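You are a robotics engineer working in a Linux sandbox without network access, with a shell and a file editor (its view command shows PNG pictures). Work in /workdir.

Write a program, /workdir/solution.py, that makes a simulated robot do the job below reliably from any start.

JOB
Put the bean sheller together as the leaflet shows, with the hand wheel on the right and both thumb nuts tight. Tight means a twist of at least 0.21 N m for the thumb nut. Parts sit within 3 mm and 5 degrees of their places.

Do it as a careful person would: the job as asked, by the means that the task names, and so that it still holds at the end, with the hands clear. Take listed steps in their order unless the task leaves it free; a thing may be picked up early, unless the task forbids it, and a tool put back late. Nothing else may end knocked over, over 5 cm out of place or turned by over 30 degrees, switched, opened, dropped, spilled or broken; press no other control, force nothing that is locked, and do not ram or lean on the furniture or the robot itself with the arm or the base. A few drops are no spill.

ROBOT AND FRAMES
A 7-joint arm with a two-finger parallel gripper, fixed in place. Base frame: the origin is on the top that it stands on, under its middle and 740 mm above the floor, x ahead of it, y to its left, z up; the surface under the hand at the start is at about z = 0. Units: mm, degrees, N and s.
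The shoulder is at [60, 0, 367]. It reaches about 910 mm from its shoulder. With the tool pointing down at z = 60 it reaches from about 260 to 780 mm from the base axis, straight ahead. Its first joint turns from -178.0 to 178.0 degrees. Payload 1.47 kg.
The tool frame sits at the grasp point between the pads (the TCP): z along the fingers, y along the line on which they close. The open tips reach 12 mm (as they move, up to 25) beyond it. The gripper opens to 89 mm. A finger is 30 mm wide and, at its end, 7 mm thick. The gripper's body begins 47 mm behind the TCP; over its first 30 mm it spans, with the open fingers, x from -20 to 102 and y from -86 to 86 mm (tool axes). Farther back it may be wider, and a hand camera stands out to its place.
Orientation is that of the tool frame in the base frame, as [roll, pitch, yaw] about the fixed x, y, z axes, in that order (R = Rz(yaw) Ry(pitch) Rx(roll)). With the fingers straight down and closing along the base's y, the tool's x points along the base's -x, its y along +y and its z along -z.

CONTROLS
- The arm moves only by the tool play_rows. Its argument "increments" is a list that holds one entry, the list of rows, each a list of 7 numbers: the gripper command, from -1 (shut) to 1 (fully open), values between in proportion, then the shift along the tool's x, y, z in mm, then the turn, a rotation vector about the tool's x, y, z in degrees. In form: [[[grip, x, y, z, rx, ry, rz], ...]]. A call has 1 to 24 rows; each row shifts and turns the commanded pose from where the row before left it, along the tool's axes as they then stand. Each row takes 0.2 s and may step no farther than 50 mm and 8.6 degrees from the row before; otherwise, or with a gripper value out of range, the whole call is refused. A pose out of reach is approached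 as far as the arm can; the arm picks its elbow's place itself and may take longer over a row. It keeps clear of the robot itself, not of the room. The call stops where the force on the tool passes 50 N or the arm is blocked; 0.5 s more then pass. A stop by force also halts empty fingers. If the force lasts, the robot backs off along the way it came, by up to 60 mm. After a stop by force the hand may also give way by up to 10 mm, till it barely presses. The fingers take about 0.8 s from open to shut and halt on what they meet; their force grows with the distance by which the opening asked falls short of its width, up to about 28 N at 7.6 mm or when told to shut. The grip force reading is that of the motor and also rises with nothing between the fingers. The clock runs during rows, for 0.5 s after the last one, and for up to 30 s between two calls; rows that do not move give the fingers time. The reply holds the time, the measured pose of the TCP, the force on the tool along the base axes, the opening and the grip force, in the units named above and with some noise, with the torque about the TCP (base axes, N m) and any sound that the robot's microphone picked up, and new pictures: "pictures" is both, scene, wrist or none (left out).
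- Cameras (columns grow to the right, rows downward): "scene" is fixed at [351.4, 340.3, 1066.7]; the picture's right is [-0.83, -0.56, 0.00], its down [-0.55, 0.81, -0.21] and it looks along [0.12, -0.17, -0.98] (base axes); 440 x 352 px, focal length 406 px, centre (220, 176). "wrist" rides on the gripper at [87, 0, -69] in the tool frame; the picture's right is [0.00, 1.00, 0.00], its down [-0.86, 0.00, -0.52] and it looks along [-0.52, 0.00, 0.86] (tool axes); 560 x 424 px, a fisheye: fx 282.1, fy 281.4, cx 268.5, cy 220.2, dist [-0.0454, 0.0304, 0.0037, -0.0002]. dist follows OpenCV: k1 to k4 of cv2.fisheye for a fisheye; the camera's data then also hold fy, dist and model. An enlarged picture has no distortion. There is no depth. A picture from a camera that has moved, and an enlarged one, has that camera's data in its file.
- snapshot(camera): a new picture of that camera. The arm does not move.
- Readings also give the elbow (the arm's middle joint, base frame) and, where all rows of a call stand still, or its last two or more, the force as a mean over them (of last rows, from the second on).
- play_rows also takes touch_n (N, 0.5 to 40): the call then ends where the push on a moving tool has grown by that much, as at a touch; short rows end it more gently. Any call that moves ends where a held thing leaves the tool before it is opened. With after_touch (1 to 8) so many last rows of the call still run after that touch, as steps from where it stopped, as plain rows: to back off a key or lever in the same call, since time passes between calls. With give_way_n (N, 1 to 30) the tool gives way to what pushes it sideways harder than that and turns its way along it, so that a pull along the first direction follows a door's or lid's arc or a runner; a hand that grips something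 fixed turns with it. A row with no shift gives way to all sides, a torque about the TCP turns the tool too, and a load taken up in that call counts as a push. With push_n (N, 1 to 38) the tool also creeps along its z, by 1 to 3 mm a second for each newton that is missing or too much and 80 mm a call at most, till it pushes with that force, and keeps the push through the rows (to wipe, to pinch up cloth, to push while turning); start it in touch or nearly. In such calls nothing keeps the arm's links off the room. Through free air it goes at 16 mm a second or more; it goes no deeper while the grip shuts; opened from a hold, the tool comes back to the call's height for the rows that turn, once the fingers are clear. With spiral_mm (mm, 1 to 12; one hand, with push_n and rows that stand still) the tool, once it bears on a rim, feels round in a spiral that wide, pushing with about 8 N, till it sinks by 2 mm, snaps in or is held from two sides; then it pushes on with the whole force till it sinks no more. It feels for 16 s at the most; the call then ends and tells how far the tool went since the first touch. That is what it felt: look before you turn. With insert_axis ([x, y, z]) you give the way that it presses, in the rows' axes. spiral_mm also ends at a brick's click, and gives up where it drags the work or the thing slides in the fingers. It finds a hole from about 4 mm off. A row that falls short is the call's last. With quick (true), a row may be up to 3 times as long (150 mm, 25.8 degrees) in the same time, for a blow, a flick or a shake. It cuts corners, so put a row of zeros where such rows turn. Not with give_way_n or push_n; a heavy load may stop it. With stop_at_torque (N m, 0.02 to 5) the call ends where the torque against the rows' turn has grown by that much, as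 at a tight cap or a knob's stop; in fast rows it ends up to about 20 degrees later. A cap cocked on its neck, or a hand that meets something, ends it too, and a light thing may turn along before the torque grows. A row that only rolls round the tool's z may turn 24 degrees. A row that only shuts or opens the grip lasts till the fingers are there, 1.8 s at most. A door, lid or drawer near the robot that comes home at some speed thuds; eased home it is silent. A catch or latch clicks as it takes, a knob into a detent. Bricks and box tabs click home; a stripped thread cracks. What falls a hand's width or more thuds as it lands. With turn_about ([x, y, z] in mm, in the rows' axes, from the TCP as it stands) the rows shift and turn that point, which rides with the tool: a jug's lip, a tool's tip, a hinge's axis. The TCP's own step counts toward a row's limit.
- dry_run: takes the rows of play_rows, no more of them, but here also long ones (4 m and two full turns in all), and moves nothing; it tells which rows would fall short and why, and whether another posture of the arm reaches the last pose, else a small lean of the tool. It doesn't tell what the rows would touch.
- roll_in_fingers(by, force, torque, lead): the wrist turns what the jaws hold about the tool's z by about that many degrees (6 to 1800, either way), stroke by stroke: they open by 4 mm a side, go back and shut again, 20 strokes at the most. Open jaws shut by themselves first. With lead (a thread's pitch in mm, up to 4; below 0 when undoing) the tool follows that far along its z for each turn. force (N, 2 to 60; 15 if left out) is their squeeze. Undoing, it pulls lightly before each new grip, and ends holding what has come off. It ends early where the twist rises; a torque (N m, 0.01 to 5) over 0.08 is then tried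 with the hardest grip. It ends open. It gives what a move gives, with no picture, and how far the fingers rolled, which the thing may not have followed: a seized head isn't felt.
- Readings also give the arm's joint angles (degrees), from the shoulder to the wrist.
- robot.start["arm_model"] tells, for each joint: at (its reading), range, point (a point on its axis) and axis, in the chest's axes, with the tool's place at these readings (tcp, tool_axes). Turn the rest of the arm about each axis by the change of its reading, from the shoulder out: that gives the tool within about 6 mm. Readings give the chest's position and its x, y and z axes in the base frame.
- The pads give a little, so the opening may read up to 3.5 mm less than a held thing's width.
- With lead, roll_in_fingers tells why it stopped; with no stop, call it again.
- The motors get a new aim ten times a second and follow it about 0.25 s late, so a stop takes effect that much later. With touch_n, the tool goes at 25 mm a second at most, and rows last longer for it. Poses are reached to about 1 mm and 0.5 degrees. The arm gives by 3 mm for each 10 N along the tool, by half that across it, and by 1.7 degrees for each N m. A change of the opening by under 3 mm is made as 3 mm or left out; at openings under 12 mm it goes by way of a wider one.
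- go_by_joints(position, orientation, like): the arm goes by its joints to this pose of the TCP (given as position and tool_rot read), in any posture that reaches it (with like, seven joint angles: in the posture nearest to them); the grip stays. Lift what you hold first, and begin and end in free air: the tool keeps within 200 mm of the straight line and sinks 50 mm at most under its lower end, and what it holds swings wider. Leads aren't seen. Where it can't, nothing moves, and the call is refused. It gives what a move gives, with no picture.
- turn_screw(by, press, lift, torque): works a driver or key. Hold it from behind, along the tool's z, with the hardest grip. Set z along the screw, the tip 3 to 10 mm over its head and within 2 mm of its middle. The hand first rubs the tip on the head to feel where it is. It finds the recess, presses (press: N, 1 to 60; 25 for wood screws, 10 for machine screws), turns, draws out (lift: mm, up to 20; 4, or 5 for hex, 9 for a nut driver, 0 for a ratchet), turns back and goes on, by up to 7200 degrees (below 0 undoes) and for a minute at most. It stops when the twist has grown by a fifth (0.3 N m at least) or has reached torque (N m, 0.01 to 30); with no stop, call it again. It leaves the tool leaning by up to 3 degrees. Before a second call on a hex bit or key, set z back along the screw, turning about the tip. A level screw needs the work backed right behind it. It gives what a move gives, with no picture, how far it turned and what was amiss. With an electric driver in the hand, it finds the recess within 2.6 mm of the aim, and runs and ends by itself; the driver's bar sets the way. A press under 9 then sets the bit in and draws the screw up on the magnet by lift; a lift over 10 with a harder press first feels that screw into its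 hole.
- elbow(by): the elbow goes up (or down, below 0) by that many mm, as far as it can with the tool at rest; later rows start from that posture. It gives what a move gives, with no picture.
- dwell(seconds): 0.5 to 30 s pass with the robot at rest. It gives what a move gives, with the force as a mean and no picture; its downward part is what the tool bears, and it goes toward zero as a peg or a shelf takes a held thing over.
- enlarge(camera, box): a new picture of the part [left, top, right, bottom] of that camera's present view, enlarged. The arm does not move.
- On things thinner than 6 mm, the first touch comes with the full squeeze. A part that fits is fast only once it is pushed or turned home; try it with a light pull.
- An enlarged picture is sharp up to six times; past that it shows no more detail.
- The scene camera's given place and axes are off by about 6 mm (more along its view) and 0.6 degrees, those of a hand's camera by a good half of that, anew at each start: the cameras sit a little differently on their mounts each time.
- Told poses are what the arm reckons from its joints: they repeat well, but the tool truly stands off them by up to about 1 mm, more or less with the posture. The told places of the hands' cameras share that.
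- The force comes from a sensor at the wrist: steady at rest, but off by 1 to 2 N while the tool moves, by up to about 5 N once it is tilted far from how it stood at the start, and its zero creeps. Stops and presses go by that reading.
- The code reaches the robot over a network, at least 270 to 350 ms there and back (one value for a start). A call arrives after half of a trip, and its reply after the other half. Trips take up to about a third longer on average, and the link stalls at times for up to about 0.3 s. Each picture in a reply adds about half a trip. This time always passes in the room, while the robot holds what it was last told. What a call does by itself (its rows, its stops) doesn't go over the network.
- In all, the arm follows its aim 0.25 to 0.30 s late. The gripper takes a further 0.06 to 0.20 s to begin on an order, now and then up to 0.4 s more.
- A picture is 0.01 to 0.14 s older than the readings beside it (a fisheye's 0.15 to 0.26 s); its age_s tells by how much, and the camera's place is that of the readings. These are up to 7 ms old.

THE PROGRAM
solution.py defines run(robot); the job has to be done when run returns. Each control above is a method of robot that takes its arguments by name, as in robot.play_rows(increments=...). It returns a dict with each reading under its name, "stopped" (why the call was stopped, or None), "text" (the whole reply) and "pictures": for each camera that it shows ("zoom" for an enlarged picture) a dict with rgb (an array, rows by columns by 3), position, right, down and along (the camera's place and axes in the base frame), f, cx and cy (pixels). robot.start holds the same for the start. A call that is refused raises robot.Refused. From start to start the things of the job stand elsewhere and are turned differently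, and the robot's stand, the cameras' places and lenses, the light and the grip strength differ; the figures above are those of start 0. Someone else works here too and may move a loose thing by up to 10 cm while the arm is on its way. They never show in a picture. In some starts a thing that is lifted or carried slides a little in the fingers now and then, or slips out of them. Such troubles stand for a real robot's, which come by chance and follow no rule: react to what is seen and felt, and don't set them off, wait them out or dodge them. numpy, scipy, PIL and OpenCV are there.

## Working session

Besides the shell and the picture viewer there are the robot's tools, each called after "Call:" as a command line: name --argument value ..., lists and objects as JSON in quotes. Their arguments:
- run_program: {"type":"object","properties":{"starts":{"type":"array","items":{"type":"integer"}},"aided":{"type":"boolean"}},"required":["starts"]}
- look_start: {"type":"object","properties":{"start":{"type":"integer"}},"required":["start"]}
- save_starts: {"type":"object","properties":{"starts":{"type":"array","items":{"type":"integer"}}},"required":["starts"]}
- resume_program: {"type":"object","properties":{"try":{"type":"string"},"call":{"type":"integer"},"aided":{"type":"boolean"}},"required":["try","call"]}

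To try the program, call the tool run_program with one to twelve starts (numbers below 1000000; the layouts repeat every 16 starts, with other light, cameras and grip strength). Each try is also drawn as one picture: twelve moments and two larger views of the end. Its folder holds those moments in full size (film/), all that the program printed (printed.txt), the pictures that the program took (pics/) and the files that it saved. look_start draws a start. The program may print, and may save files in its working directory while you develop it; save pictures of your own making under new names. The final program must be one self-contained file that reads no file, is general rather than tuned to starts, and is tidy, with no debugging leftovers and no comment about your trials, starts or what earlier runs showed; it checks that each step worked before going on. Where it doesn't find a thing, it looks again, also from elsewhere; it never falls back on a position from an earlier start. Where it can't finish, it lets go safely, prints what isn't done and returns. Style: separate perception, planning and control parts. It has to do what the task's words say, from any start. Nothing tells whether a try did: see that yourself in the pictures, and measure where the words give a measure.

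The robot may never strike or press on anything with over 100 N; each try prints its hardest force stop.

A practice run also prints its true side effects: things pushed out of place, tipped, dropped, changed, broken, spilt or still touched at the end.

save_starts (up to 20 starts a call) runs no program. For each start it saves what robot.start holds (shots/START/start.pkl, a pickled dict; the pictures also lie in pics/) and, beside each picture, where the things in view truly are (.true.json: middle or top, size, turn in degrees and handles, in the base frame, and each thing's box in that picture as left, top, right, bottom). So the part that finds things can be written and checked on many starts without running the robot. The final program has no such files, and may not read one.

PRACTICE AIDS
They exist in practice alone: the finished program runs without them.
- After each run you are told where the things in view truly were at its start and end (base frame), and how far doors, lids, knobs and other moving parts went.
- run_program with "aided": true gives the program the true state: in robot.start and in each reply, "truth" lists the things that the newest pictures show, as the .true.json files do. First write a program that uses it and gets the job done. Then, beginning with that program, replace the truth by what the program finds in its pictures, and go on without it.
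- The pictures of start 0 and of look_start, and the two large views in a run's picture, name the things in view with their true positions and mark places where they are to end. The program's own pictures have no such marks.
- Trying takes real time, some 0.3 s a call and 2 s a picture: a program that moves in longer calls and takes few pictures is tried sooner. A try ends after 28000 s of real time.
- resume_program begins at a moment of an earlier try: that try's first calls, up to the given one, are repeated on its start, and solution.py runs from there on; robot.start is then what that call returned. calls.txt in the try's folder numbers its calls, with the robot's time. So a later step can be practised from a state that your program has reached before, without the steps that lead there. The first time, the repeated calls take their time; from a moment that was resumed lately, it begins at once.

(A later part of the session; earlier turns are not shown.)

```bash
cd /workdir && cat src/42_plan.py src/50_arm.py
```

```text
# --------------------------------------------------------------------------
# Planning: free room, grips and routes
# --------------------------------------------------------------------------

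TRAVEL_HEIGHT = 138.0
TALLEST_PART = 73.0
LIFT = 12.0
STEEPEST = 62.0
INSPECT_HEIGHT, LOOK_HEIGHT, SWEEP_HEIGHT = 215.0, 330.0, 400.0
PRESS_OPENING = 13.5
NUT_OPENING = 35.0
NUT_TIPS = 7.0  # mm of the finger tips over the foot of a tight nut
BALL_RADII = np.array([radius for _, _, radius in ARM_BALLS], float)
TUCKED = posture(shift(400, 0, 400) @ turn(Z, 180) @ POINTING_DOWN)


@lru_cache(maxsize=None)
def hand_points(opening):
    fingers = finger_pieces(opening)
    return np.vstack([surface_points(fingers[0::3] + fingers[1::3], 5),
                      surface_points(fingers[2::3] + [HAND_BODY], 7), surface_points(HAND_FITTINGS, 14)])


class Room:
    """Tells how much room the robot has to spare, beyond a margin round each thing, less `grace`."""
    AMPLE = 25.0

    def __init__(self, world, without=None, grace=0.0):
        margins = {FRAME: 1.0, REST: 2.0, LEAFLET: 4.0}
        solids = [(*thing.body, margins.get(thing.kind, 3.0)) for thing in world.things if thing is not without]
        solids += [(*body, 1.0) for body in world.built_bodies(without)] + [(*body, 6.0) for body in world.clutter]
        solids += [(*body, 2.0) for body in ROBOT_BASE]
        self.solids = [(shape, inverse(place), margin - grace) for shape, place, margin in solids]
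        self.middles = np.array([carry(place, shape.middle) for shape, place, _ in solids])
        self.radii = np.array([shape.radius + margin for shape, _, margin in solids])
        self.walls = [(normal, offset + 15 - grace) for normal, offset in world.walls]

    def spare(self, points, radii=0.0):
        radii = np.broadcast_to(radii, len(points))
        least = min([self.AMPLE] + [(points @ normal - radii).min() - offset for normal, offset in self.walls])
        nearest = np.clip(self.middles, points.min(0), points.max(0))
        close = np.linalg.norm(nearest - self.middles, axis=1) - self.radii - radii.max() < self.AMPLE
        for shape, to_shape, margin in itertools.compress(self.solids, close):
            if shape is ARM_BASE and radii.any():
                continue
            local = carry(to_shape, points)
            near = np.maximum(shape.low - local, local - shape.high).max(1) - radii - margin < least
            if near.any():
                least = min(least, (shape.distance(local[near]) - radii[near]).min() - margin)
        return least

    def for_hand(self, tool, opening):
        points = carry(tool, hand_points(round(opening)))
        return self.spare(points) if points[:, 2].min() > 1.5 else -1.0

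    def for_load(self, tool, load):
        return self.spare(carry(tool @ load.place, load.kind.shape.skin)) if load else self.AMPLE

    def for_arm(self, joints):
        return self.spare(forward(joints)[1], BALL_RADII)

    def plainest(self, options):
        """The least awkward of these postures that leaves the arm room, or None."""
        ranked = options[awkwardness(options).argsort()]
        return next((joints for joints in ranked[:60:3] if self.for_arm(joints) > 5), None)


def lowest_point(tool, opening, load=None):
    hand = carry(tool, hand_points(round(opening)))[:, 2].min()
    return min(hand, load.kind.shape.lowest(tool @ load.place)) if load else hand


def raised(tool, opening, load=None):
    """The pose straight over or under this one at which the hand and its load are free to travel."""
    return shift(z=TRAVEL_HEIGHT - lowest_point(tool, opening, load)) @ tool


def tilt(tool):
    return angle_between(tool[:3, 2], -Z)


def between(start, end, step=15.0):
    count = int(np.linalg.norm(end[:3, 3] - start[:3, 3]) / step) + 1
    return [blend(start, end, i / count) for i in range(count + 1)]


@dataclass
class Station:
    """A pose for the tool among the things, and the pose and posture above from which it gets there."""
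    tool: np.ndarray
    hover: np.ndarray
    joints: np.ndarray
    spare: float
    cost: float

    @property
    def near(self):
        """The pose on the way down from which on the hand may meet a loose thing."""
        return blend(self.tool, self.hover, min(TALLEST_PART / (self.hover - self.tool)[2, 3], 1))


def station(room, tool, hover, opening, low=None):
    """The station for a straight way between hover and tool, or None if that is blocked or out of reach."""
    spare = room.AMPLE
    for place in between(tool, hover):
        spare = min(spare, room.for_hand(place, opening))
        if spare <= 0:
            return None
    low = room.plainest(postures(tool)) if low is None else low
    high = None if low is None else posture(hover, low)
    if high is None or posture_change(low, high) > 60:
        return None
    spare = min(spare, room.for_arm(low), room.for_arm(high))
    cost = (tilt(tool) / 25) ** 2 + awkwardness([low, high]).max() + 4 * (1 - min(spare / 15, 1)) ** 2
    return Station(tool, hover, high, spare, cost) if spare > 0 else None


def table_station(room, place, load, slanting=False):
    """The station at which a part is put down at this place, or picked up there, `slanting` along the fingers."""
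    tool = place @ inverse(load.place)
    if tilt(tool) > STEEPEST:
        return None
    rise = max(TRAVEL_HEIGHT - lowest_point(tool, load.grip.width, load), 40)
    found = station(room, tool, tool @ shift(z=rise / tool[2, 2]) if slanting else shift(z=rise) @ tool, load.grip.opening)
    if found and all(room.for_load(step, load) > -1.5 for step in between(shift(z=LIFT) @ tool, found.hover)):
        return found
    return None


def seat_station(room, place, load, seat):
    """The station at which a held part goes straight down to where it is let go."""
    tool = shift(z=seat.release) @ place @ inverse(load.place)
    hover = raised(tool, load.grip.opening, load)
    if tilt(tool) > seat.steepest or room.for_load(hover, load) <= 0:
        return None
    return station(room, tool, hover, load.grip.opening)


def deepest_push(room, tool, load):
    """How near to a seated pose the tool may push a part that drags, and so slides back in the fingers."""
    free = (height for height in range(-5, 50) if room.for_hand(shift(z=height) @ tool, load.grip.opening) > 0)
    return next(free, 50)


def press_station(room, place, near):
    """The station at which the finger tips, astride the posts, bear on a seated bearing's flanges."""
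    stations = []
    for lean, flip in itertools.product((0, -8, 8, -16, 16, -30, 30), (90, -90)):
        tips = place @ shift(z=BEARING_HEIGHT) @ turn(X, lean) @ turn(Z, flip) @ POINTING_DOWN
        tool = shift(z=15 * np.sin(np.radians(abs(lean)))) @ tips @ shift(z=-tip_reach(PRESS_OPENING))
        found = station(room, tool, raised(tool, PRESS_OPENING), PRESS_OPENING + 2)
        if found:
            stations.append((found.cost + 0.2 * abs(lean) + 0.004 * np.abs(found.joints - near).max(), found))
    return min(stations, key=lambda entry: entry[0])[1] if stations else None


def plan_strokes(room, place):
    """The station at which the strokes on a thumb nut begin, and how many degrees each may turn."""
    grip = place @ shift(z=NUT_TIPS + tip_reach(NUT_OPENING - 7)) @ POINTING_DOWN
    middle = room.plainest(np.vstack([postures(grip @ turn(Z, yaw)) for yaw in (0, 180)]) * (1, 1, 1, 1, 1, 1, 0))
    if middle is None:
        return None, 0
    stroke = [np.r_[middle[:6], last] for last in range(-130, 131, 10)]
    runs = itertools.groupby(stroke, lambda joints: room.for_hand(forward(joints)[0], NUT_OPENING) > 0)
    for run in sorted((list(run) for free, run in runs if free), key=len, reverse=True):
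        for first, joints in enumerate(run[:-3]):
            tool = forward(joints)[0]
            found = station(room, tool, raised(tool, NUT_OPENING), NUT_OPENING, joints)
            if found:
                return found, 10 * (len(run) - first - 1)
    return None, 0


def free_spots(world, room, thing):
    """Spots in easy reach with room for the part and for the hand above it, the nearer ones first."""
    spots = []
    for radius, bearing in itertools.product(range(280, 601, 30), range(-90, 91, 5)):
        spot = carry(pose(SHOULDER * X) @ turn(Z, bearing), radius * X)
        if all(spot @ normal - offset > 90 for normal, offset in world.table_edges):
            low = room.spare(np.array([spot + 20 * Z]), max(thing.kind.shape.radius, 30) + 20)
            high = room.spare(circle(spot + 110 * Z, 75), 25)
            if min(low, high) > 0:
                way = np.linalg.norm(spot - thing.middle) + np.linalg.norm(spot - world.frame.middle)
                spots.append((0.1 * way - 3 * (low + high) + 0.3 * abs(radius - 400), spot))
    chosen = []
    for _, spot in sorted(spots, key=lambda entry: entry[0]):
        if all(np.linalg.norm(spot - other) > 70 for other in chosen):
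            chosen.append(spot)
    return chosen[:6]


def resting_places(world, room, thing):
    """Sets of poses for a part at free spots: the upright ones first, then others with its top towards the robot."""
    kind, spots = thing.kind, free_spots(world, room, thing)
    for attitude in kind.resting:
        yaws = (-45, 0, 45) if abs(attitude[2, 2]) < 0.7 else range(0, 360, 45)
        places = [pose(spot) @ turn(Z, heading(SHOULDER - spot) - heading(attitude[:3, 2]) + yaw) @ kind.lying(attitude) @ same
                  for spot in spots for yaw in yaws for same in kind.alike]
        yield list({tuple(place.round(2).flat): place for place in places}.values())


def plan_putting_down(world, tool):
    """The station at which the held part is put on the table, or None if there is no room."""
    room, load = Room(world), world.load
    for gap in (2, 12):
        for goals in resting_places(world, room, Thing(load.kind, tool @ load.place)):
            stations = [found for goal in goals if (found := table_station(room, shift(z=gap) @ goal, load))]
            if stations:
                return min(stations, key=lambda found: found.cost)
    return None


@lru_cache(maxsize=None)
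def clears(kind, grip):
    """Whether the hand keeps off the part itself, but for the pads' faces."""
    return kind.shape.distance(carry(grip.tool, hand_points(round(grip.width + 5)))).min() > 1.0


@lru_cache(maxsize=None)
def serves_to_build(kind, grip):
    """Whether a grip fits, and keeps the part far enough from the hand camera to leave a view of the frame."""
    return grip.fits and kind.shape.distance(carry(grip.tool, CAMERA_ON_TOOL[None, :3, 3]))[0] > 48


@dataclass
class Transfer:
    """One pick, and the pose in the frame that the part goes to; None if it is only to be laid down better."""
    thing: Thing
    load: Load
    pick: Station
    place: np.ndarray
    cost: float


def transfer_for(world, room, thing, seat, shunned):
    """The cheapest way to take a part to a seat or, failing that, to where it lies better; or None."""
    kind = thing.kind

    def held_by(grip):
        return Load(kind, inverse(grip.tool), grip)

    @lru_cache(maxsize=None)
    def pick(grip):
        return clears(kind, grip) and table_station(room, thing.place, held_by(grip), slanting=True)

    def cheapest(grips, goals, put, steepest):
        alongs = np.array([grip.tool[:3, 2] for grip in grips]).reshape(-1, 3)
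        tilts = np.degrees(np.arccos(np.clip(-alongs @ np.array([thing.place, *goals])[:, 2, :3].T, -1, 1)))
        bounds = np.array([grip.cost for grip in grips])[:, None] + (tilts[:, :1] ** 2 + tilts[:, 1:] ** 2) / 25 ** 2
        options = np.argwhere((tilts[:, :1] < STEEPEST) & (tilts[:, 1:] < steepest))
        puts, best = {}, (np.inf, None, None)
        for row, column in sorted(options, key=lambda option: bounds[tuple(option)]):
            grip, goal = grips[row], goals[column]
            if bounds[row, column] >= best[0] - 1:
                break
            if pick(grip):
                key = (grip.width, *np.round(goal @ grip.tool, 1).flat)
                puts[key] = puts[key] if key in puts else put(room, goal, held_by(grip))
                if puts[key] and (cost := grip.cost + pick(grip).cost + puts[key].cost) < best[0]:
                    best = cost, grip, goal
        return best

    grips, frame = [grip for grip in kind.grips if grip not in shunned], world.frame.place
    cost, grip, goal = cheapest([grip for grip in grips if serves_to_build(kind, grip)],
                                [frame @ seat.place @ same for same in kind.alike],
                                partial(seat_station, seat=seat), seat.steepest - 3)
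    if grip:
        return Transfer(thing, held_by(grip), pick(grip), inverse(frame) @ goal, cost)
    for goals in resting_places(world, room, thing):
        cost, grip, _ = cheapest(grips, goals, table_station, STEEPEST - 3)
        if grip:
            return Transfer(thing, held_by(grip), pick(grip), None, cost + 20)
    return None


def plan_transfer(world, seat, tried):
    """The next transfer for a seat, with a part that lies on the frame if there is one; None if there is no way.

    `tried` lists the grips that were used before, each with the middle of its part at the time.
    """
    def shunned(part):
        return [grip for grip, middle in tried if np.linalg.norm(middle - part.middle) < 5]

    parts = world.of_kind(seat.kind)
    on_frame = [part for part in parts if (np.abs(carry(inverse(world.frame.place), part.middle)) < FRAME.shape.high + 25).all()]
    for choice, grace in itertools.product((on_frame, parts), (0.0, 2.5)):
        transfers = [transfer_for(world, Room(world, part, grace), part, seat, shunned(part)) for part in choice]
        if any(transfers):
            return min(filter(None, transfers), key=lambda transfer: transfer.cost)
    return None


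def over_table(azimuth, radius, height):
    """The tool pointing down at a place given about the arm's first axis, with the camera to its left."""
    return pose(SHOULDER * X) @ turn(Z, azimuth) @ shift(radius, 0, height) @ turn(Z, 90) @ POINTING_DOWN


def sweep(room, radius, roll, arm):
    """Postures along an arc high over the table, beginning at the end that is nearer to the hand."""
    tools = [over_table(azimuth, radius, SWEEP_HEIGHT) @ turn(Z, roll) for azimuth in range(-98, 95, 24)]
    arc = [joints for tool in tools if room.for_hand(tool, arm.opening) > 20
           and (joints := posture(tool)) is not None and room.for_arm(joints) > 20]
    return arc[::-1] if heading(arm.tool[:3, 3] - SHOULDER) > 0 else arc


def lookouts(room, target, opening, screens=(), height=LOOK_HEIGHT):
    """Postures from which the hand camera sees a point well, each from another side.

    Those come first from which the (shape, pose) pairs in `screens` hide least of what is round the point.
    """
    def hidden(joints):
        eye = (forward(joints)[0] @ CAMERA_ON_TOOL)[:3, 3]
        rays = unit(circle(target, 12) - eye)
        return round(3 * np.mean(depth_along(screens, eye, rays) < np.linalg.norm(target - eye) - 15))

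    way, found = target - SHOULDER, []
    radius = np.clip(np.hypot(*way[:2]), 330, 600)
    bases = [posture(over_table(heading(way) + aside, radius - back, height))
             for back, aside in ((0, 0), (80, 0), (0, 15), (0, -15), (160, 0), (0, 30), (0, -30))]
    for last in (0, 120, -120, 60, -60):
        for joints in (np.r_[base[:6], last] for base in bases if base is not None):
            tool = forward(joints)[0]
            right, down, along = carry(inverse(tool @ CAMERA_ON_TOOL), target)
            in_view = -0.8 * along < down < 0.1 * along and np.hypot(right, down) < along
            if in_view and min(room.for_hand(tool, opening), room.for_arm(joints)) > 10:
                found.append(joints)
                break
    return sorted(found, key=hidden)


def plan_route(room, start, end, opening, load=None):
    """Postures that lead from one posture to another by straight moves of the joints, or None."""
    def spare(joints):
        tool, balls = forward(joints)
        return min(room.for_hand(tool, opening), room.for_load(tool, load), room.spare(balls, BALL_RADII),
                   lowest_point(tool, opening, load) - TRAVEL_HEIGHT + 16)

    def free(a, b):
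        if (*a, *b) not in tested:
            wanted = min(8.0, spare(a) - 1, spare(b) - 1)
            count = int(np.abs((b - a) * (1, 1, 1, 1, 0.5, 0.5, 0.25)).max() / 1.5) + 2
            tested[(*a, *b)] = all(spare(joints) > wanted for joints in np.linspace(a, b, count)[1:-1])
        return tested[(*a, *b)]

    def escapes(joints):
        tool, tucked = forward(joints)[0], np.r_[heading(forward(joints)[0][:3, 3] - SHOULDER), TUCKED[1:6], joints[6]]
        higher = [(posture(shift(z=rise) @ tool, joints), rise) for rise in (40, 100, 180, 260)]
        ways = [([], 0)] + [([high], rise) for high, rise in higher if high is not None and spare(high) > 0]
        if spare(tucked) > 0:
            ways += [(way + [tucked], cost + 300) for way, cost in ways]
        return ways

    if spare(end) < -3:
        return None
    tested = {}
    pairs = sorted(itertools.product(escapes(start), escapes(end)), key=lambda pair: pair[0][1] + pair[1][1])
    for (out, _), (back, _) in pairs:
        route = [start, *out, *back[::-1], end]
        if all(free(a, b) for a, b in zip(route, route[1:])):
            return [joints for a, b in zip(route, route[1:])
                    for joints in np.linspace(a, b, int(np.abs(b - a)[:4].max() / 50) + 2)[1:]]
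    return None


# --------------------------------------------------------------------------
# Control: the arm, the fingers and the hand camera
# --------------------------------------------------------------------------

class Trouble(Exception):
    """A step did not work."""


class Blocked(Trouble):
    """The arm has no free way to where it should go, and has not moved."""


class Lost(Trouble):
    """A thing is nowhere to be seen."""


class Arm:
    """Moves the robot and keeps its readings; `aim` is the pose that it was last told."""
    FULL_OPENING = 88.8
    GIVE, SIDE_GIVE = 0.3, 0.15  # mm that the arm yields for each newton, along the tool and across it

    def __init__(self, robot):
        self.robot, self.command = robot, 1.0
        self._note(robot.start)
        self.aim, self.zero = self.tool, self.wrench
        self.camera = Camera(robot.start["pictures"]["wrist"])
        self.camera_on_tool = inverse(self.tool) @ self.camera.told

    def _note(self, reply):
        self.tool = pose(reply["position"], Rotation.from_euler("xyz", reply["tool_rot"], degrees=True).as_matrix())
        self.joints = np.array(reply["joint angles"], float)
        self.wrench = np.r_[reply.get("mean force", reply["force"]), reply["moment"]]
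        self.opening, self.stopped, self.at_rest = reply["grip_width"], reply["stopped"], False

    @property
    def emptied(self):
        """Whether the last move ended because something left the fingers."""
        return "left the tool" in (self.stopped or "")

    def _near(self, target, distance, angle):
        miss = offset_between(target, self.tool, target[:3, 3])
        return np.linalg.norm(miss[:3]) < distance and np.linalg.norm(miss[3:]) < np.radians(angle)

    def _play(self, places, **options):
        """Play one row for each pose. Rows count to a tenth, so each makes up for the rounding before it."""
        rows, start = [], self.aim
        for place in places:
            change = inverse(self.aim) @ place
            row = np.round(np.r_[change[:3, 3], np.degrees(rotation_vector(change))], 1)
            self.aim = self.aim @ twist(np.r_[row[:3], np.radians(row[3:])])
            rows.append([self.command, *row.tolist()])
        self._note(self.robot.play_rows(increments=[rows], **options))
        if self.stopped and "row's line" in self.stopped:
            way = self.aim[:3, 3] - start[:3, 3]
            self.aim = blend(start, self.aim, (self.tool[:3, 3] - start[:3, 3]) @ way / max(way @ way, 1e-6))
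        elif self.stopped:
            self.aim = self.tool
        return not self.stopped

    def line(self, target, step=30.0, **options):
        """Go straight to a pose, in rows no longer than `step`, and tell whether the tool got there."""
        way = offset_between(self.aim, target, self.aim[:3, 3])
        count = int(max(np.linalg.norm(way[:3]) / step, np.degrees(np.linalg.norm(way[3:])) / 6)) + 1
        places = [blend(self.aim, target, (i + 1) / count) for i in range(count)]
        if not all(self._play(places[first:first + 24], **options) for first in range(0, count, 24)):
            return False
        if not self._near(target, 2.5, 1.5):
            self.settle()
        return self._near(target, 2.5, 1.5)

    def roll(self, degrees, advance=0.0, **options):
        """Turn about the tool's own axis while advancing along it."""
        count = int(abs(degrees) / 20) + 1
        shares = np.arange(1, count + 1) / count
        return self._play([self.aim @ shift(z=advance * share) @ turn(Z, degrees * share) for share in shares], **options)

    def roll_back(self, start):
        """Go back to a pose from which the tool has rolled on, by the way that it came."""
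        rolled = (heading((inverse(start) @ self.aim)[:3, 0]) + 30) % 360 - 30
        count = int(abs(rolled) / 22) + 1
        drift = self.aim @ turn(Z, -rolled)
        self._play([drift @ turn(Z, rolled * share) for share in np.linspace(1, 0, count + 1)[1:]] + [start])

    def sink_to(self, target, point, play):
        """Come down the last millimetres to a pose, keeping a point that rides on the tool over its place.

        The joints hold their line best on a way straight down, so misses are worked off on that way, and
        only those beyond `play`, which is given along the fingers' line of closing and across it.
        """
        axes = turn(Z, heading(target[:3, 1]))[:3, :2]
        self.line(shift(z=max(self.aim[2, 3] - target[2, 3], 5)) @ target, 10)
        self.tare()
        for rounds_left in (2, 1, 0):
            for _ in range(12):
                miss = (carry(target, point) - carry(self.tool, point)) @ axes
                if self.tool[2, 3] < target[2, 3] + 0.6 or self.push[2] > 6:
                    break
                self._play([pose(axes @ np.where(np.abs(miss) > play, 0.8 * miss, 0) - 1.2 * Z) @ self.aim])
            if not rounds_left or (np.abs(miss) < 1.5 * np.array(play)).all():
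                return
            self._play([shift(z=5) @ self.aim])

    def push_on(self, step, row, yielding=False):
        """Push `step` mm further down in rows no longer than `row`, if `yielding` with what pushes sideways."""
        aside = np.clip(self.push[:2] * self.SIDE_GIVE, -2, 2) * yielding
        target, count = shift(*aside, -step) @ self.aim, int(np.ceil(step / row))
        self._play([blend(self.aim, target, (i + 1) / count) for i in range(count)])
        return not self.stopped or self.emptied

    def push_down(self, height, most, slowly_below):
        """Push down until the tool is as low as `height` or the force reaches `most`."""
        for _ in range(80):
            left = self.tool[2, 3] - height
            step = np.clip(min((most + 3 - self.push[2]) * self.GIVE, left + 1), 1.5, 4)
            row = 0.5 if self.tool[2, 3] < slowly_below else 2
            if left < 0.4 or self.push[2] >= most or not self.push_on(step, row, yielding=True):
                break

    def lever(self, point):
        """How far beside a point, on its level, the upward force on the tool bears."""
        moment = 1000 * self.push[3:] + np.cross(self.tool[:3, 3] - point, self.push[:3])
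        return np.cross(Z, moment) / max(self.push[2], 1)

    def ease_off(self):
        """Take back a push, so that the tool stays where it is but no longer presses."""
        self.line(pose(self.tool[:3, 3], self.aim[:3, :3]), 4)

    def feel_down_to(self, height):
        """Go straight down, gently, as far as this height or the first touch."""
        self.line(shift(z=height - self.aim[2, 3]) @ self.aim, 3, touch_n=4)

    def rise_to(self, height):
        """Go straight up, and on from there if something leaves the fingers on the way."""
        for _ in range(3):
            self.line(shift(z=max(height - self.aim[2, 3], 0)) @ self.aim)
            if not self.emptied:
                break

    def _by_joints(self, joints):
        target = forward(joints)[0]
        self._note(self.robot.go_by_joints(
            position=target[:3, 3].tolist(), like=joints.tolist(),
            orientation=Rotation.from_matrix(target[:3, :3]).as_euler("xyz", degrees=True).tolist()))
        self.aim = self.tool if self.stopped else target
        if not self._near(target, 3, 2):
            self.settle()
        return self._near(target, 3, 2)

    def _short_swing(self, joints):
        try:
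            arrived = self._by_joints(joints)
        except self.robot.Refused:
            arrived = self.line(forward(joints)[0])
        return arrived and posture_change(self.joints, joints) < 30

    def swing(self, joints):
        """Go to a posture by the joints, in short stages if that is refused, and tell whether the arm got there."""
        try:
            return self._by_joints(joints)
        except self.robot.Refused:
            stages = np.linspace(self.joints, joints, int(np.abs(joints - self.joints).max() / 25) + 2)[1:]
            return all(self._short_swing(stage) for stage in stages)

    def settle(self):
        """Let the arm come to rest."""
        if not self.at_rest:
            self._note(self.robot.dwell(seconds=0.5))
            self.at_rest = True
            if not self._near(self.aim, 0.9, 0.7) and np.linalg.norm(self.push[:3]) < 2.5:
                self.aim = self.tool

    def tare(self, readings=1):
        self.settle()
        wrenches = [self.wrench]
        while len(wrenches) < readings:
            self.at_rest = False
            self.settle()
            wrenches.append(self.wrench)
        self.zero = np.mean(wrenches, axis=0)

    @property
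    def push(self):
        """The force and torque on the tool since it was last tared."""
        return self.wrench - self.zero

    def open_to(self, width):
        self.command = round(float(np.clip(2 * width / self.FULL_OPENING - 1, -1, 1)), 2)
        self._play([self.aim])

    def shut(self):
        self.open_to(0)

    def _view(self, reply, name):
        return View(reply["pictures"][name], self.camera.mount, [(hand_shape(round(self.opening)), self.tool)])

    def look(self):
        self.settle()
        return self._view(self.robot.snapshot(camera="wrist"), "wrist")

    def look_closely(self, points, margin):
        """An enlarged picture of these points and the margin (mm) round them."""
        self.settle()
        camera = self.camera
        camera.told = self.tool @ self.camera_on_tool
        pixels = camera.project(points)
        middle = (pixels.min(0) + pixels.max(0)) / 2
        if not camera.shows(middle, 5):
            return self.look()
        half = np.maximum(np.ptp(pixels, axis=0) / 2 + margin * camera.pixels_per_mm(points.mean(0)), 35)
        corners = np.r_[np.maximum(middle - half, 0), np.minimum(middle + half, camera.size)]
        return self._view(self.robot.enlarge(camera="wrist", box=corners.astype(int).tolist()), "zoom")


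def holds(arm, load):
    return arm.opening > min(load.grip.width - 6, 8)


def check_load(arm, world):
    if world.load and not holds(arm, world.load):
        name, world.load = world.load.kind.name, None
        raise Trouble(f"the {name} slipped out of the fingers")


def travel(arm, world, joints):
    """Go to a posture by a free route."""
    route = plan_route(Room(world), arm.joints, joints, arm.opening, world.load)
    if route is None:
        raise Blocked("the arm has no free way")
    for step in route:
        arrived = arm.swing(step)
        check_load(arm, world)
        if not arrived:
            raise Trouble("the arm did not get where it was sent")
```

```bash
cd /workdir && cat src/55_scout.py src/24_chart.py
```

```text
# --------------------------------------------------------------------------
# Control: looking for things and measuring them
# --------------------------------------------------------------------------

class Scout:
    """Takes the pictures that keep the world up to date."""
    KINDS = (GUARD, DRIVE_ROLLER, PRESSURE_ROLLER, REST, BEARING, NUT, CHUTE)
    SWEEPS = ((380, 0), (500, 0), (420, 180))  # the radius of the hand's arc, and the camera's turn

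    def __init__(self, arm, world):
        self.arm, self.world = arm, world
        self.palette, self.calibrated = None, False

    def held(self):
        load = self.world.load
        return [(load.kind.shape, self.arm.tool @ load.place)] if load else []

    def survey(self, seat):
        """Find all things afresh, and look again from elsewhere while a part for the seat is missing."""
        world, untouched = self.world, self.palette is None
        views = self.look_round() if untouched else []
        for radius, roll in self.SWEEPS:
            for joints in sweep(Room(world), radius, roll, self.arm):
                with suppress(Blocked):
                    travel(self.arm, world, joints)
                    views.append(self.look())
            if views and self.identify(views, seat, untouched) and (seat in world.built or world.of_kind(seat.kind)):
                return
        raise Lost(f"the frame or a {seat.kind.name} is not to be seen")

    def look(self):
        view = self.arm.look()
        view.hidden_by += self.held()
        return view

    def look_round(self):
        """Learn the table's colour and the walls' places from where the hand starts."""
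        self.arm.rise_to(SWEEP_HEIGHT)
        views = []
        for last in (-120, 0, 120):
            self.arm.swing(np.r_[self.arm.joints[:6], last])
            views.append(self.look())
        self.palette = Palette(views)
        self.chart(views)
        return views

    def chart(self, views):
        """Chart the table, taking all on it for clutter but the leaflets and the frame as it was last seen."""
        world = self.world
        for view in views:
            view.mount = self.arm.camera.mount
        chart = Chart(views, self.palette)
        leaflets = chart.leaflets()
        chart.claim([leaflet.body for leaflet in leaflets])
        world.things, world.clutter = world.of_kind(FRAME) + leaflets, chart.clutter()
        world.table_edges, world.walls = chart.edges, chart.walls
        return chart

    def identify(self, views, seat, untouched):
        """Work out what the views show, with a closer look at what is new; False if the frame is not among them."""
        world, earlier = self.world, self.world.things
        chart = self.chart(views)
        frame = self.find(FRAME, chart, [], upright=True)
        if frame is None:
            return False
        world.things = world.of_kind(LEAFLET) + [frame]
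        if not self.calibrated:
            self.calibrate()
            chart = self.chart(views)
        chart.add_layers(np.linalg.norm(chart.cells - frame.middle, axis=-1) < 140, (80, 105, 130))
        chart.claim([frame.body] + world.built_bodies())
        for kind in self.KINDS:
            for thing in earlier:
                if thing.kind is kind and agreement(thing, chart.views, chart.labels) > CONVINCING:
                    world.things.append(thing)
                    chart.claim([thing.body])
        world.clutter = chart.clutter()
        if not untouched and seat not in world.built and world.lacking(seat.kind) > 0:
            self.look_for_arrival(seat, chart)
        for kind in self.KINDS:
            tried = []
            while world.lacking(kind) > 0 and (thing := self.find(kind, chart, tried, untouched or not kind.tumbled)):
                world.things.append(thing)
                chart.claim([thing.body])
        world.clutter = chart.clutter()
        return True

    def look_for_arrival(self, seat, chart):
        """See whether a missing part has fallen into its seat."""
        with suppress(Blocked):
            fit = self.inspect(seat, seat.place)
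            if fit.support > seat.shown:
                self.world.built[seat] = seat.place
                chart.claim([(seat.kind.shape, fit.place)])

    def find(self, kind, chart, tried, upright):
        """Look closely at the likely spots for a kind of thing until one shows it, noting those that don't."""
        world = self.world
        near = world.frame.middle if world.of_kind(FRAME) else 400 * X
        spots = sorted(chart.spots(kind), key=lambda spot: abs(np.log(spot[1]))
                       + np.linalg.norm(spot[0].mean(0) - near) / 300)
        for cells, _ in spots:
            middle = cells.mean(0)
            if len(tried) < 8 and all(np.linalg.norm(middle - other) > kind.shape.radius + 10 for other in tried):
                if thing := self.examine(kind, chart, cells, upright):
                    return thing
                tried.append(middle)
        return None

    def examine(self, kind, chart, cells, upright):
        """The thing of this kind at a patch of cells, or None. One view may do if it is sure to be `upright`."""
        world, middle, views = self.world, cells.mean(0), []
        riders = world.riders if kind is FRAME else lambda place: []
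        for joints in lookouts(Room(world), middle, self.arm.opening, chart.known)[:3]:
            with suppress(Blocked):
                travel(self.arm, world, joints)
                views.append(self.arm.look_closely(np.vstack([cells, circle(middle, kind.shape.radius)]), 22))
                views[-1].hidden_by += self.held()
                if upright and (thing := chart.standing(kind, middle, views[-1], riders)):
                    return thing
        return chart.fallen(kind, middle, views) if kind.tumbled and len(views) > 1 else None

    def calibrate(self):
        """Find the camera's true seat on the hand, from pictures of the frame."""
        frame, views = self.world.frame, []
        for joints in sorted(lookouts(Room(self.world), frame.middle, self.arm.opening)[:3], key=lambda j: -j[6]):
            travel(self.arm, self.world, joints)
            views.append(self.arm.look_closely(carry(frame.place, FRAME.shape.corners), 16))
        self.arm.camera.mount, frame.place = calibrate(FRAME.shape, frame.place, views)
        self.calibrated = True

    def measure(self, thing):
        """Measure a thing afresh from where the hand is."""
        shape, others = thing.kind.shape, self.world.bodies(thing) + self.held()
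        view = self.arm.look_closely(carry(thing.place, shape.corners), 14)
        fit = track(shape, thing.place, view, others, ON_TABLE, ((4, 0), (9, 6)))
        if fit.support < CONVINCING:
            raise Trouble(f"the {thing.kind.name} is not where it was")
        thing.place = fit.place

    def _fit_load(self, view):
        (shape, guess), = self.held()
        between_pads = Leeway((2.5, 2.5, 0.5), (0.7, 0.7, 3), self.arm.tool[:3, [2, 0, 1]])
        fit = track(shape, guess, view, self.world.bodies(), between_pads, ((0, 0), (6, 8), (14, 30)))
        if fit.support < 0.3:
            raise Trouble(f"the {self.world.load.kind.name} has moved in the fingers")
        self.world.load.place = inverse(self.arm.tool) @ fit.place

    def measure_load(self):
        """Measure how the held part sits between the pads."""
        self.arm.settle()
        check_load(self.arm, self.world)
        (shape, guess), = self.held()
        self._fit_load(self.arm.look_closely(carry(guess, shape.corners), 14))

    def align(self):
        """Measure the held part and the frame just under it in one picture, where their errors cancel."""
        self.arm.settle()
        check_load(self.arm, self.world)
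        frame, ((shape, guess),) = self.world.frame, self.held()
        corners = carry(guess, shape.corners)
        view = self.arm.look_closely(np.vstack([corners, corners - 14 * Z]), 16)
        self._fit_load(view)
        frame.place = refine(FRAME.shape, frame.place, [view], self.world.bodies(frame) + self.held(),
                             Leeway((1, 1, 0.3), (0.03, 0.03, 0.1))).place

    def inspect(self, seat, place):
        """The best fit for a part that is in a seat, at its pose `place` in the frame, or on its way there."""
        arm, world, shape = self.arm, self.world, seat.kind.shape
        middle = carry(world.frame.place @ place, shape.middle)
        if np.linalg.norm(arm.tool[:3, 3] - middle) > 190 or np.linalg.norm((arm.tool[:3, 3] - middle)[:2]) > 60:
            postures_near = lookouts(Room(world), middle, arm.opening, world.bodies(seat), INSPECT_HEIGHT)
            if not postures_near:
                raise Blocked("the camera can't get a view of it")
            travel(arm, world, postures_near[0])
        self.measure(world.frame)
        seated, others = world.frame.place @ place, world.bodies(seat)
        corners = carry(seated, shape.corners)
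        view = arm.look_closely(np.vstack([corners, corners + seat.entry * Z]), 12)
        fits = [refine(shape, shift(z=height) @ seated, [view], others, Leeway((0.5, 0.5, 2), (1.5, 1.5, 1.5)))
                for height in np.arange(0, seat.entry + 3, 3)]
        return max(fits, key=lambda fit: fit.support)


# --------------------------------------------------------------------------
# Perception: colours, and a chart of the table from many pictures
# --------------------------------------------------------------------------

WOOD, GREEN, BRASS, BROWN, BLACK, PALE, OTHER, UNSEEN = range(8)
LABELS = {"green": GREEN, "brass": BRASS, "brown": BROWN, "black": BLACK,
          "grey": PALE, "cream": PALE, "white": PALE, "steel": PALE}


def hues(rgb):
    """Red and blue against green, in logarithms, which shade does not change and a colour cast only shifts."""
    logs = np.log(rgb + 6.0)
    return logs[..., [0, 2]] - logs[..., [1]]


class Palette:
    """Sorts pixels into the job's materials by how their hue differs from the table's."""
    HUES = [(WOOD, (0, 0)), (GREEN, (-0.68, 0.12)), (BROWN, (0.13, -0.08)), (PALE, (-0.14, 0.25)),
            (BRASS, (0.13, -0.48)), (BRASS, (-0.33, -0.62)), (BRASS, (0.25, -1.2))]  # brass mirrors green and itself
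    SCALE = np.array([1, 0.45])

    def __init__(self, views):
        ring = np.vstack([circle(SHOULDER * X, radius) for radius in range(220, 420, 8)])
        ring = ring[ring[:, 0] > 100]
        seen = [hues(view.sample(pixels[view.shows(pixels, 10)][None]))[0]
                for view in views if view.shows(pixels := view.project(ring), 10).any()]
        seen = np.vstack(seen)
        alike = np.linalg.norm((seen[::7, None] - seen) * self.SCALE, axis=2) < 0.03
        self.table = np.median(seen[alike[alike.sum(1).argmax()]], axis=0)

    def labels(self, view):
        hue = (hues(view.smooth) - self.table) * self.SCALE
        wood = hue[np.linalg.norm(hue, axis=-1) < 0.07]
        if wood.size > 0.2 * hue.size:
            hue -= np.median(wood, axis=0)
        misses = np.array([np.linalg.norm(hue - self.SCALE * own, axis=-1) for _, own in self.HUES])
        labels = np.array([label for label, _ in self.HUES], np.uint8)[misses.argmin(0)]
        labels[misses.min(0) > 0.3] = OTHER
        light = view.smooth.mean(-1)
        usual = np.percentile(light[labels == WOOD] if (labels == WOOD).mean() > 0.05 else light, 60)
        labels[(labels == PALE) & (light < 0.47 * usual)] = BLACK
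        labels[(labels == WOOD) & (light < 0.25 * usual)] = BLACK
        labels[(view.smooth[..., 0] > 240) & (hue[..., 1] < -0.05)] = BRASS  # it shines beyond the camera's range
        glare = (labels == PALE) & (view.smooth[..., 0] > 232) & (hue[..., 1] < 0.085)
        fringe = (labels == PALE) & grown(labels == GREEN, 2)
        labels[glare | fringe | view.outside | grown(silhouette(view.hidden_by + ROBOT_BASE, view), 4)] = UNSEEN
        return labels


def grown(mask, pixels):
    return cv2.dilate(mask.astype(np.uint8), np.ones((2 * pixels + 1,) * 2)) > 0


def silhouette(bodies, camera, label=None):
    """The pixels that (shape, pose) pairs cover, or only their pieces of one material."""
    mask = np.zeros(camera.size[::-1], np.uint8)
    for shape, place in bodies:
        for piece, colour in zip(shape.pieces if camera.fisheye is None else shape.wires, shape.colours):
            points = carry(place, piece)
            points = points[carry(inverse(camera.camera), points)[:, 2] > 5]
            if len(points) > 2 and label in (None, LABELS[colour]):
                pixels = np.clip(camera.project(points), -5000, 5000)
                cv2.fillConvexPoly(mask, cv2.convexHull(np.round(pixels * 8).astype(np.int32)), 1, shift=3)
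    return mask > 0


def strike_out(labels, view, bodies):
    """Take the pixels that known (shape, pose) pairs account for out of a picture's labels."""
    for shape, place in bodies:
        margin = int(2 * view.pixels_per_mm(place[:3, 3])) + 3
        for label in {LABELS[colour] for colour in shape.colours}:
            covered = grown(silhouette([(shape, place)], view, label), margin)
            labels[covered & ((labels == label) | (shape is LEAFLET.shape))] = UNSEEN


def best_match(evidence, inside, rim):
    """Where a mask has most evidence inside it and least on a rim round it: the contrast and the mask's corner."""
    ring = grown(inside, rim) & ~inside
    template = (inside / inside.sum() - ring / ring.sum()).astype(np.float32)
    _, contrast, _, corner = cv2.minMaxLoc(cv2.matchTemplate(evidence.astype(np.float32), template, cv2.TM_CCORR))
    return contrast, np.array(corner)


def agreement(thing, views, labels):
    """The share of a thing's silhouette that has its colour in the views, less that share just outside."""
    own, counts = LABELS[thing.kind.colour], np.zeros((2, 2))
    for view, image in zip(views, labels):
        inside = silhouette([thing.body], view, own)
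        ring = grown(inside, int(2 * view.pixels_per_mm(thing.middle)) + 2) & ~inside
        counts += [[(image[zone] == own).sum(), (image[zone] != UNSEEN).sum()] for zone in (inside, ring)]
    inside, outside = counts[:, 0] / np.maximum(counts[:, 1], 1)
    return inside - outside


class Evidence:
    """Where a view shows a kind's colour, at a size at which its silhouettes are quickly matched."""
    RIM, BORDER = 4, 30

    def __init__(self, kind, view, labels, middle):
        self.shape, self.own = kind.shape, LABELS[kind.colour]
        self.camera = view.resized(32 / (kind.shape.radius * view.pixels_per_mm(middle)))
        shares = np.where(labels == UNSEEN, 0.4, labels == self.own).astype(np.float32)
        self.shares = np.pad(cv2.resize(shares, tuple(self.camera.size), interpolation=cv2.INTER_AREA),
                             self.BORDER, constant_values=0.4)

    def match(self, place):
        """The best contrast of a pose's silhouette anywhere in the picture, and the ray through its middle there."""
        mask, pixel = silhouette([(self.shape, place)], self.camera, self.own), self.camera.project(carry(place, self.shape.middle))
        if not mask.any():
            return 0.0, self.camera.rays(pixel)
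        left, top, width, height = cv2.boundingRect(mask.astype(np.uint8))
        contrast, corner = best_match(self.shares, np.pad(mask[top:top + height, left:left + width], self.RIM), self.RIM)
        return contrast, self.camera.rays(pixel + corner + self.RIM - self.BORDER - (left, top))


def shifted_to_suit(kind, place, evidences):
    """A pose moved to where its silhouettes suit the views, keeping its height if there is but one; and its contrast."""
    middle = carry(place, kind.shape.middle)
    contrasts, rays = zip(*(evidence.match(place) for evidence in evidences))
    across = [np.eye(3) - np.outer(ray, ray) for ray in rays] + [1e-5 * np.diag(Z)]
    points = [evidence.camera.camera[:3, 3] for evidence in evidences] + [middle]
    crossing = np.linalg.solve(sum(across), sum(matrix @ point for matrix, point in zip(across, points)))
    apart = max(np.linalg.norm(matrix @ (crossing - point)) for matrix, point in zip(across, points))
    return np.mean(contrasts) - 0.5 * apart / kind.shape.radius, pose(crossing - middle) @ place


def likely_places(kind, poses, evidences, yaw_step, count):
    """Turn poses about the vertical and shift them to suit the views' colours; the best few that differ."""
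    matches = [shifted_to_suit(kind, kind.turned(place, Z, yaw), evidences)
               for place in poses for yaw in range(0, 360, yaw_step)]
    chosen = []
    for contrast, place in sorted(matches, key=lambda match: -match[0]):
        if contrast > 0.15 and len(chosen) < count and all(kind.angle_apart(place, other) > 30 for other in chosen):
            chosen.append(place)
    return chosen


def tumbled_places(kind, spot, evidences):
    """The likeliest poses for a part that lies anyhow near a spot."""
    for stride, yaw_step, count in ((3, 45, 1), (1, 20, 8)):
        poses = [pose(spot) @ attitude @ pose(-kind.shape.middle) for attitude in kind.tumbled[::stride]]
        places = likely_places(kind, poses, evidences, yaw_step, count)
        spot = carry(places[0], kind.shape.middle) if places else spot
    for place in places:
        best, place = shifted_to_suit(kind, place, evidences)
        for step, axis, way in itertools.product((7, 4, 2), (Z, X, Y), (-1, 1)):
            contrast, turned = shifted_to_suit(kind, kind.turned(place, axis, way * step), evidences)
            if contrast > best + 0.003:
                best, place = contrast, turned
        yield place


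class Chart:
    """The table as a grid of cells, with what each wide picture shows on and over them."""
    CELL = 4.0
    TALLEST = 280

    def __init__(self, views, palette):
        self.views, self.palette, self.known = views, palette, []
        self.labels = [palette.labels(view) for view in views]
        xs, ys = np.meshgrid(np.arange(-500, 1100, self.CELL), np.arange(-1000, 1000, self.CELL))
        self.cells = np.stack([xs, ys, 0 * xs], -1)
        self.sights, self.layers = self._sights(self.cells), []
        self.bare = (self._read(self.labels, self.sights) == WOOD).any(0)
        self.edges = self._table_edges()
        self.on_table = self._within(self.cells, 8)
        self.walls = [edge for edge in self.edges if self._is_wall(*edge)]
        for view, labels in zip(views, self.labels):
            self._strike_out_walls(labels, view)
        self.add_layers(self.on_table, (10, 22, 36, 55))

    def add_layers(self, area, levels):
        """Have things looked for at these heights over an area of cells."""
        self.layers += [(level, area, self._sights(self.cells[area] + level * Z)) for level in levels]

    def _within(self, points, margin):
        return np.all([points @ normal > offset + margin for normal, offset in self.edges], axis=0)

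    def _is_wall(self, normal, offset):
        """Whether an edge is far from the robot's side of the table, and more than the limit of sight."""
        beyond = self._within(self.cells, -40) & (self.cells @ normal < offset - 10)
        seen = self._read(self.labels, [sight[beyond] for sight in self.sights])
        return offset < -350 and (seen == PALE).any(0).sum() > 0.3 * beyond.sum()

    def _strike_out_walls(self, labels, view):
        rows, columns = np.nonzero(labels == PALE)
        beyond = ~self._within(view.on_level(np.c_[columns, rows], 0), 8)
        labels[rows[beyond], columns[beyond]] = UNSEEN

    def _sights(self, points):
        """For each view, the index of each point's pixel; that of the dark corner for points that it shows badly."""
        sights = []
        for view in self.views:
            pixels, way = np.round(view.project(points)).astype(np.int32), points - view.camera[:3, 3]
            shown = view.shows(pixels) & (np.linalg.norm(way[..., :2], axis=-1) < -2 * way[..., 2])
            sights.append(np.where(shown, pixels[..., 1] * view.size[0] + pixels[..., 0], 0).astype(np.int32))
        return sights

    @staticmethod
    def _read(images, sights):
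        return np.array([image.ravel()[sight] for image, sight in zip(images, sights)])

    def _table_edges(self):
        """The sides of the rectangle round the bare table, each as (inward normal, offset)."""
        wood = cv2.morphologyEx(self.bare.astype(np.uint8), cv2.MORPH_OPEN, np.ones((5, 5)))
        _, patches, sizes, _ = cv2.connectedComponentsWithStats(wood)
        points = self.cells[patches == 1 + sizes[1:, cv2.CC_STAT_AREA].argmax()]
        angle = cv2.minAreaRect(points[:, :2].astype(np.float32))[2]
        normals = [turn(Z, angle + quarter)[:3, 0] for quarter in (0, 90, 180, 270)]
        return [(normal, (points @ normal).min()) for normal in normals]

    def claim(self, bodies):
        """Put the pixels of recognised (shape, pose) pairs down to them, so that they count for nothing else."""
        self.known += bodies
        for view, labels in zip(self.views, self.labels):
            strike_out(labels, view, bodies)

    def _unclaimed(self, view):
        labels = self.palette.labels(view)
        self._strike_out_walls(labels, view)
        strike_out(labels, view, self.known)
        return labels

    def _best(self, kind, fits, views, labels):
        """The thing for the fit that edges, colours and what it rests on bear out best; None if none convinces."""
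        def merit(fit):
            thing, skin = Thing(kind, fit.place), carry(fit.place, kind.shape.skin)
            gap = min([skin[:, 2].min()] + [shape.distance(carry(inverse(place), skin)).min() for shape, place in self.known])
            return (fit.support + agreement(thing, views, labels) + agreement(thing, self.views, self.labels)
                    - np.clip(0.08 * (abs(gap) - 2), 0, 0.25))

        merits = [merit(fit) if fit.support > 0.35 else 0 for fit in fits]
        return Thing(kind, fits[np.argmax(merits)].place) if max(merits, default=0) > 1.3 else None

    def _resting_fits(self, kind, attitudes, spot, views, evidence, riders):
        """Fits for a thing that lies near a spot in one of these attitudes; the evidence is the first view's."""
        for attitude in attitudes:
            for place in likely_places(kind, [shift(*spot[:2]) @ attitude], [evidence], 10, 3):
                place = search(kind.shape, place, views[0], self.known + riders(place), 8, 8)
                yield refine(kind.shape, place, views, self.known + riders(place), ON_TABLE)

    def standing(self, kind, spot, view, riders):
        """The thing of this kind that a close view shows upright near a spot, or None.

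        `riders` gives the (shape, pose) pairs that are built into it, for a pose of the thing.
        """
        labels, attitudes = self._unclaimed(view), [kind.lying(kind.resting[0]), *kind.cradled]
        fits = self._resting_fits(kind, attitudes, spot, [view], Evidence(kind, view, labels, spot), riders)
        return self._best(kind, list(fits), [view], [labels])

    def fallen(self, kind, spot, views):
        """The part of this kind that several close views show in any attitude near a spot, or None."""
        labels, attitudes = [self._unclaimed(view) for view in views], [*map(kind.lying, kind.resting), *kind.cradled]
        evidences = [Evidence(kind, view, image, spot) for view, image in zip(views, labels)]
        fits = [refine(kind.shape, place, views, self.known, Leeway((6, 6, 6), (15, 15, 15)), (3, 2, 1.4, 1, 0.7, 0.4))
                for place in tumbled_places(kind, spot, evidences)]
        fits += self._resting_fits(kind, attitudes, spot, views, evidences[0], lambda place: [])
        return self._best(kind, fits, views, labels)

    def spots(self, kind):
        """Patches of cells where the pictures agree on this kind's colour, with their size against its own."""
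        length, width, _ = kind.shape.high - kind.shape.low
        found = []
        for level, area, sights in self.layers:
            seen, agreed = self._read(self.labels, sights), np.zeros(area.shape, np.uint8)
            votes = (seen == LABELS[kind.colour]).sum(0)
            agreed[area] = (votes >= 2) & (votes >= 0.6 * (seen != UNSEEN).sum(0))
            agreed = cv2.morphologyEx(agreed, cv2.MORPH_OPEN, np.ones((2, 2)))
            count, patches = cv2.connectedComponents(cv2.morphologyEx(agreed, cv2.MORPH_CLOSE, np.ones((3, 3))))
            found += [self.cells[patches == number] + level * Z for number in range(1, count)]
        sized = [(cells, len(cells) * self.CELL ** 2 / (length * width)) for cells in found]
        return [(cells, size) for cells, size in sized if 0.1 < size < 6]

    def leaflets(self):
        """The leaflets that stand along the table's edges, found from the patches of table that they hide."""
        known = self.on_table & (self._read(self.labels, self.sights) != UNSEEN).any(0)
        evidence, half, found = np.where(self.bare, 0, np.where(known, 1, 0.4)), 64, []
        nearby = self.cells[:2 * half + 1, :2 * half + 1] - self.cells[half, half]

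        def footprint(points):
            return (np.abs(points[..., :2]) < LEAFLET.shape.high[:2]).all(-1)

        def match(normal, offset, skew):
            facing, strip = turn(Z, heading(normal) + 90 + skew), evidence * (self.cells @ normal - offset < 320)
            contrast, (column, row) = best_match(np.pad(strip, half, constant_values=0.4),
                                                 footprint(nearby @ facing[:3, :3]), 3)
            return contrast, pose(self.cells[row, column]) @ facing

        for _ in range(3):
            contrast, place = max((match(*edge, skew) for edge in self.edges for skew in range(-12, 13, 2)),
                                  key=lambda entry: entry[0])
            if contrast < 0.5:
                break
            evidence[footprint(carry(inverse(place), self.cells))] = 0
            found.append(Thing(LEAFLET, refine(LEAFLET.shape, place, self.views, (), Leeway((8, 8, 0.3), (0.1, 0.1, 2))).place))
        return found

    def clutter(self):
        """Blocks, as (shape, pose) pairs, that stand for all on the table that is not claimed."""
        seen = self._read(self.labels, self.sights)
        claimed = [grown(silhouette(self.known, view), 4) for view in self.views]
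        hidden = (seen != WOOD) & (seen != UNSEEN) & ~self._read(claimed, self.sights)
        taken = (hidden.sum(0) >= 2) & ~self.bare & self.on_table
        feet = self.cells[cv2.morphologyEx(taken.astype(np.uint8), cv2.MORPH_OPEN, np.ones((3, 3))) > 0]
        levels = np.arange(20, self.TALLEST + 1, 20)
        clear = (self._read(self.labels, self._sights(feet[:, None] + levels[:, None] * Z)) == WOOD).any(0)
        heights = np.where(clear.any(1), levels[clear.argmax(1)], self.TALLEST)
        tiles, tile_of = np.unique(feet // 32, axis=0, return_inverse=True)
        blocks = []
        for members in (tile_of.ravel() == tile for tile in range(len(tiles))):
            low, high = feet[members].min(0) - self.CELL, feet[members].max(0) + self.CELL
            corners = box((low[0], high[0]), (low[1], high[1]), (0, heights[members].max()))
            blocks.append((Shape([("grey", corners)]), np.eye(4)))
        return blocks
```

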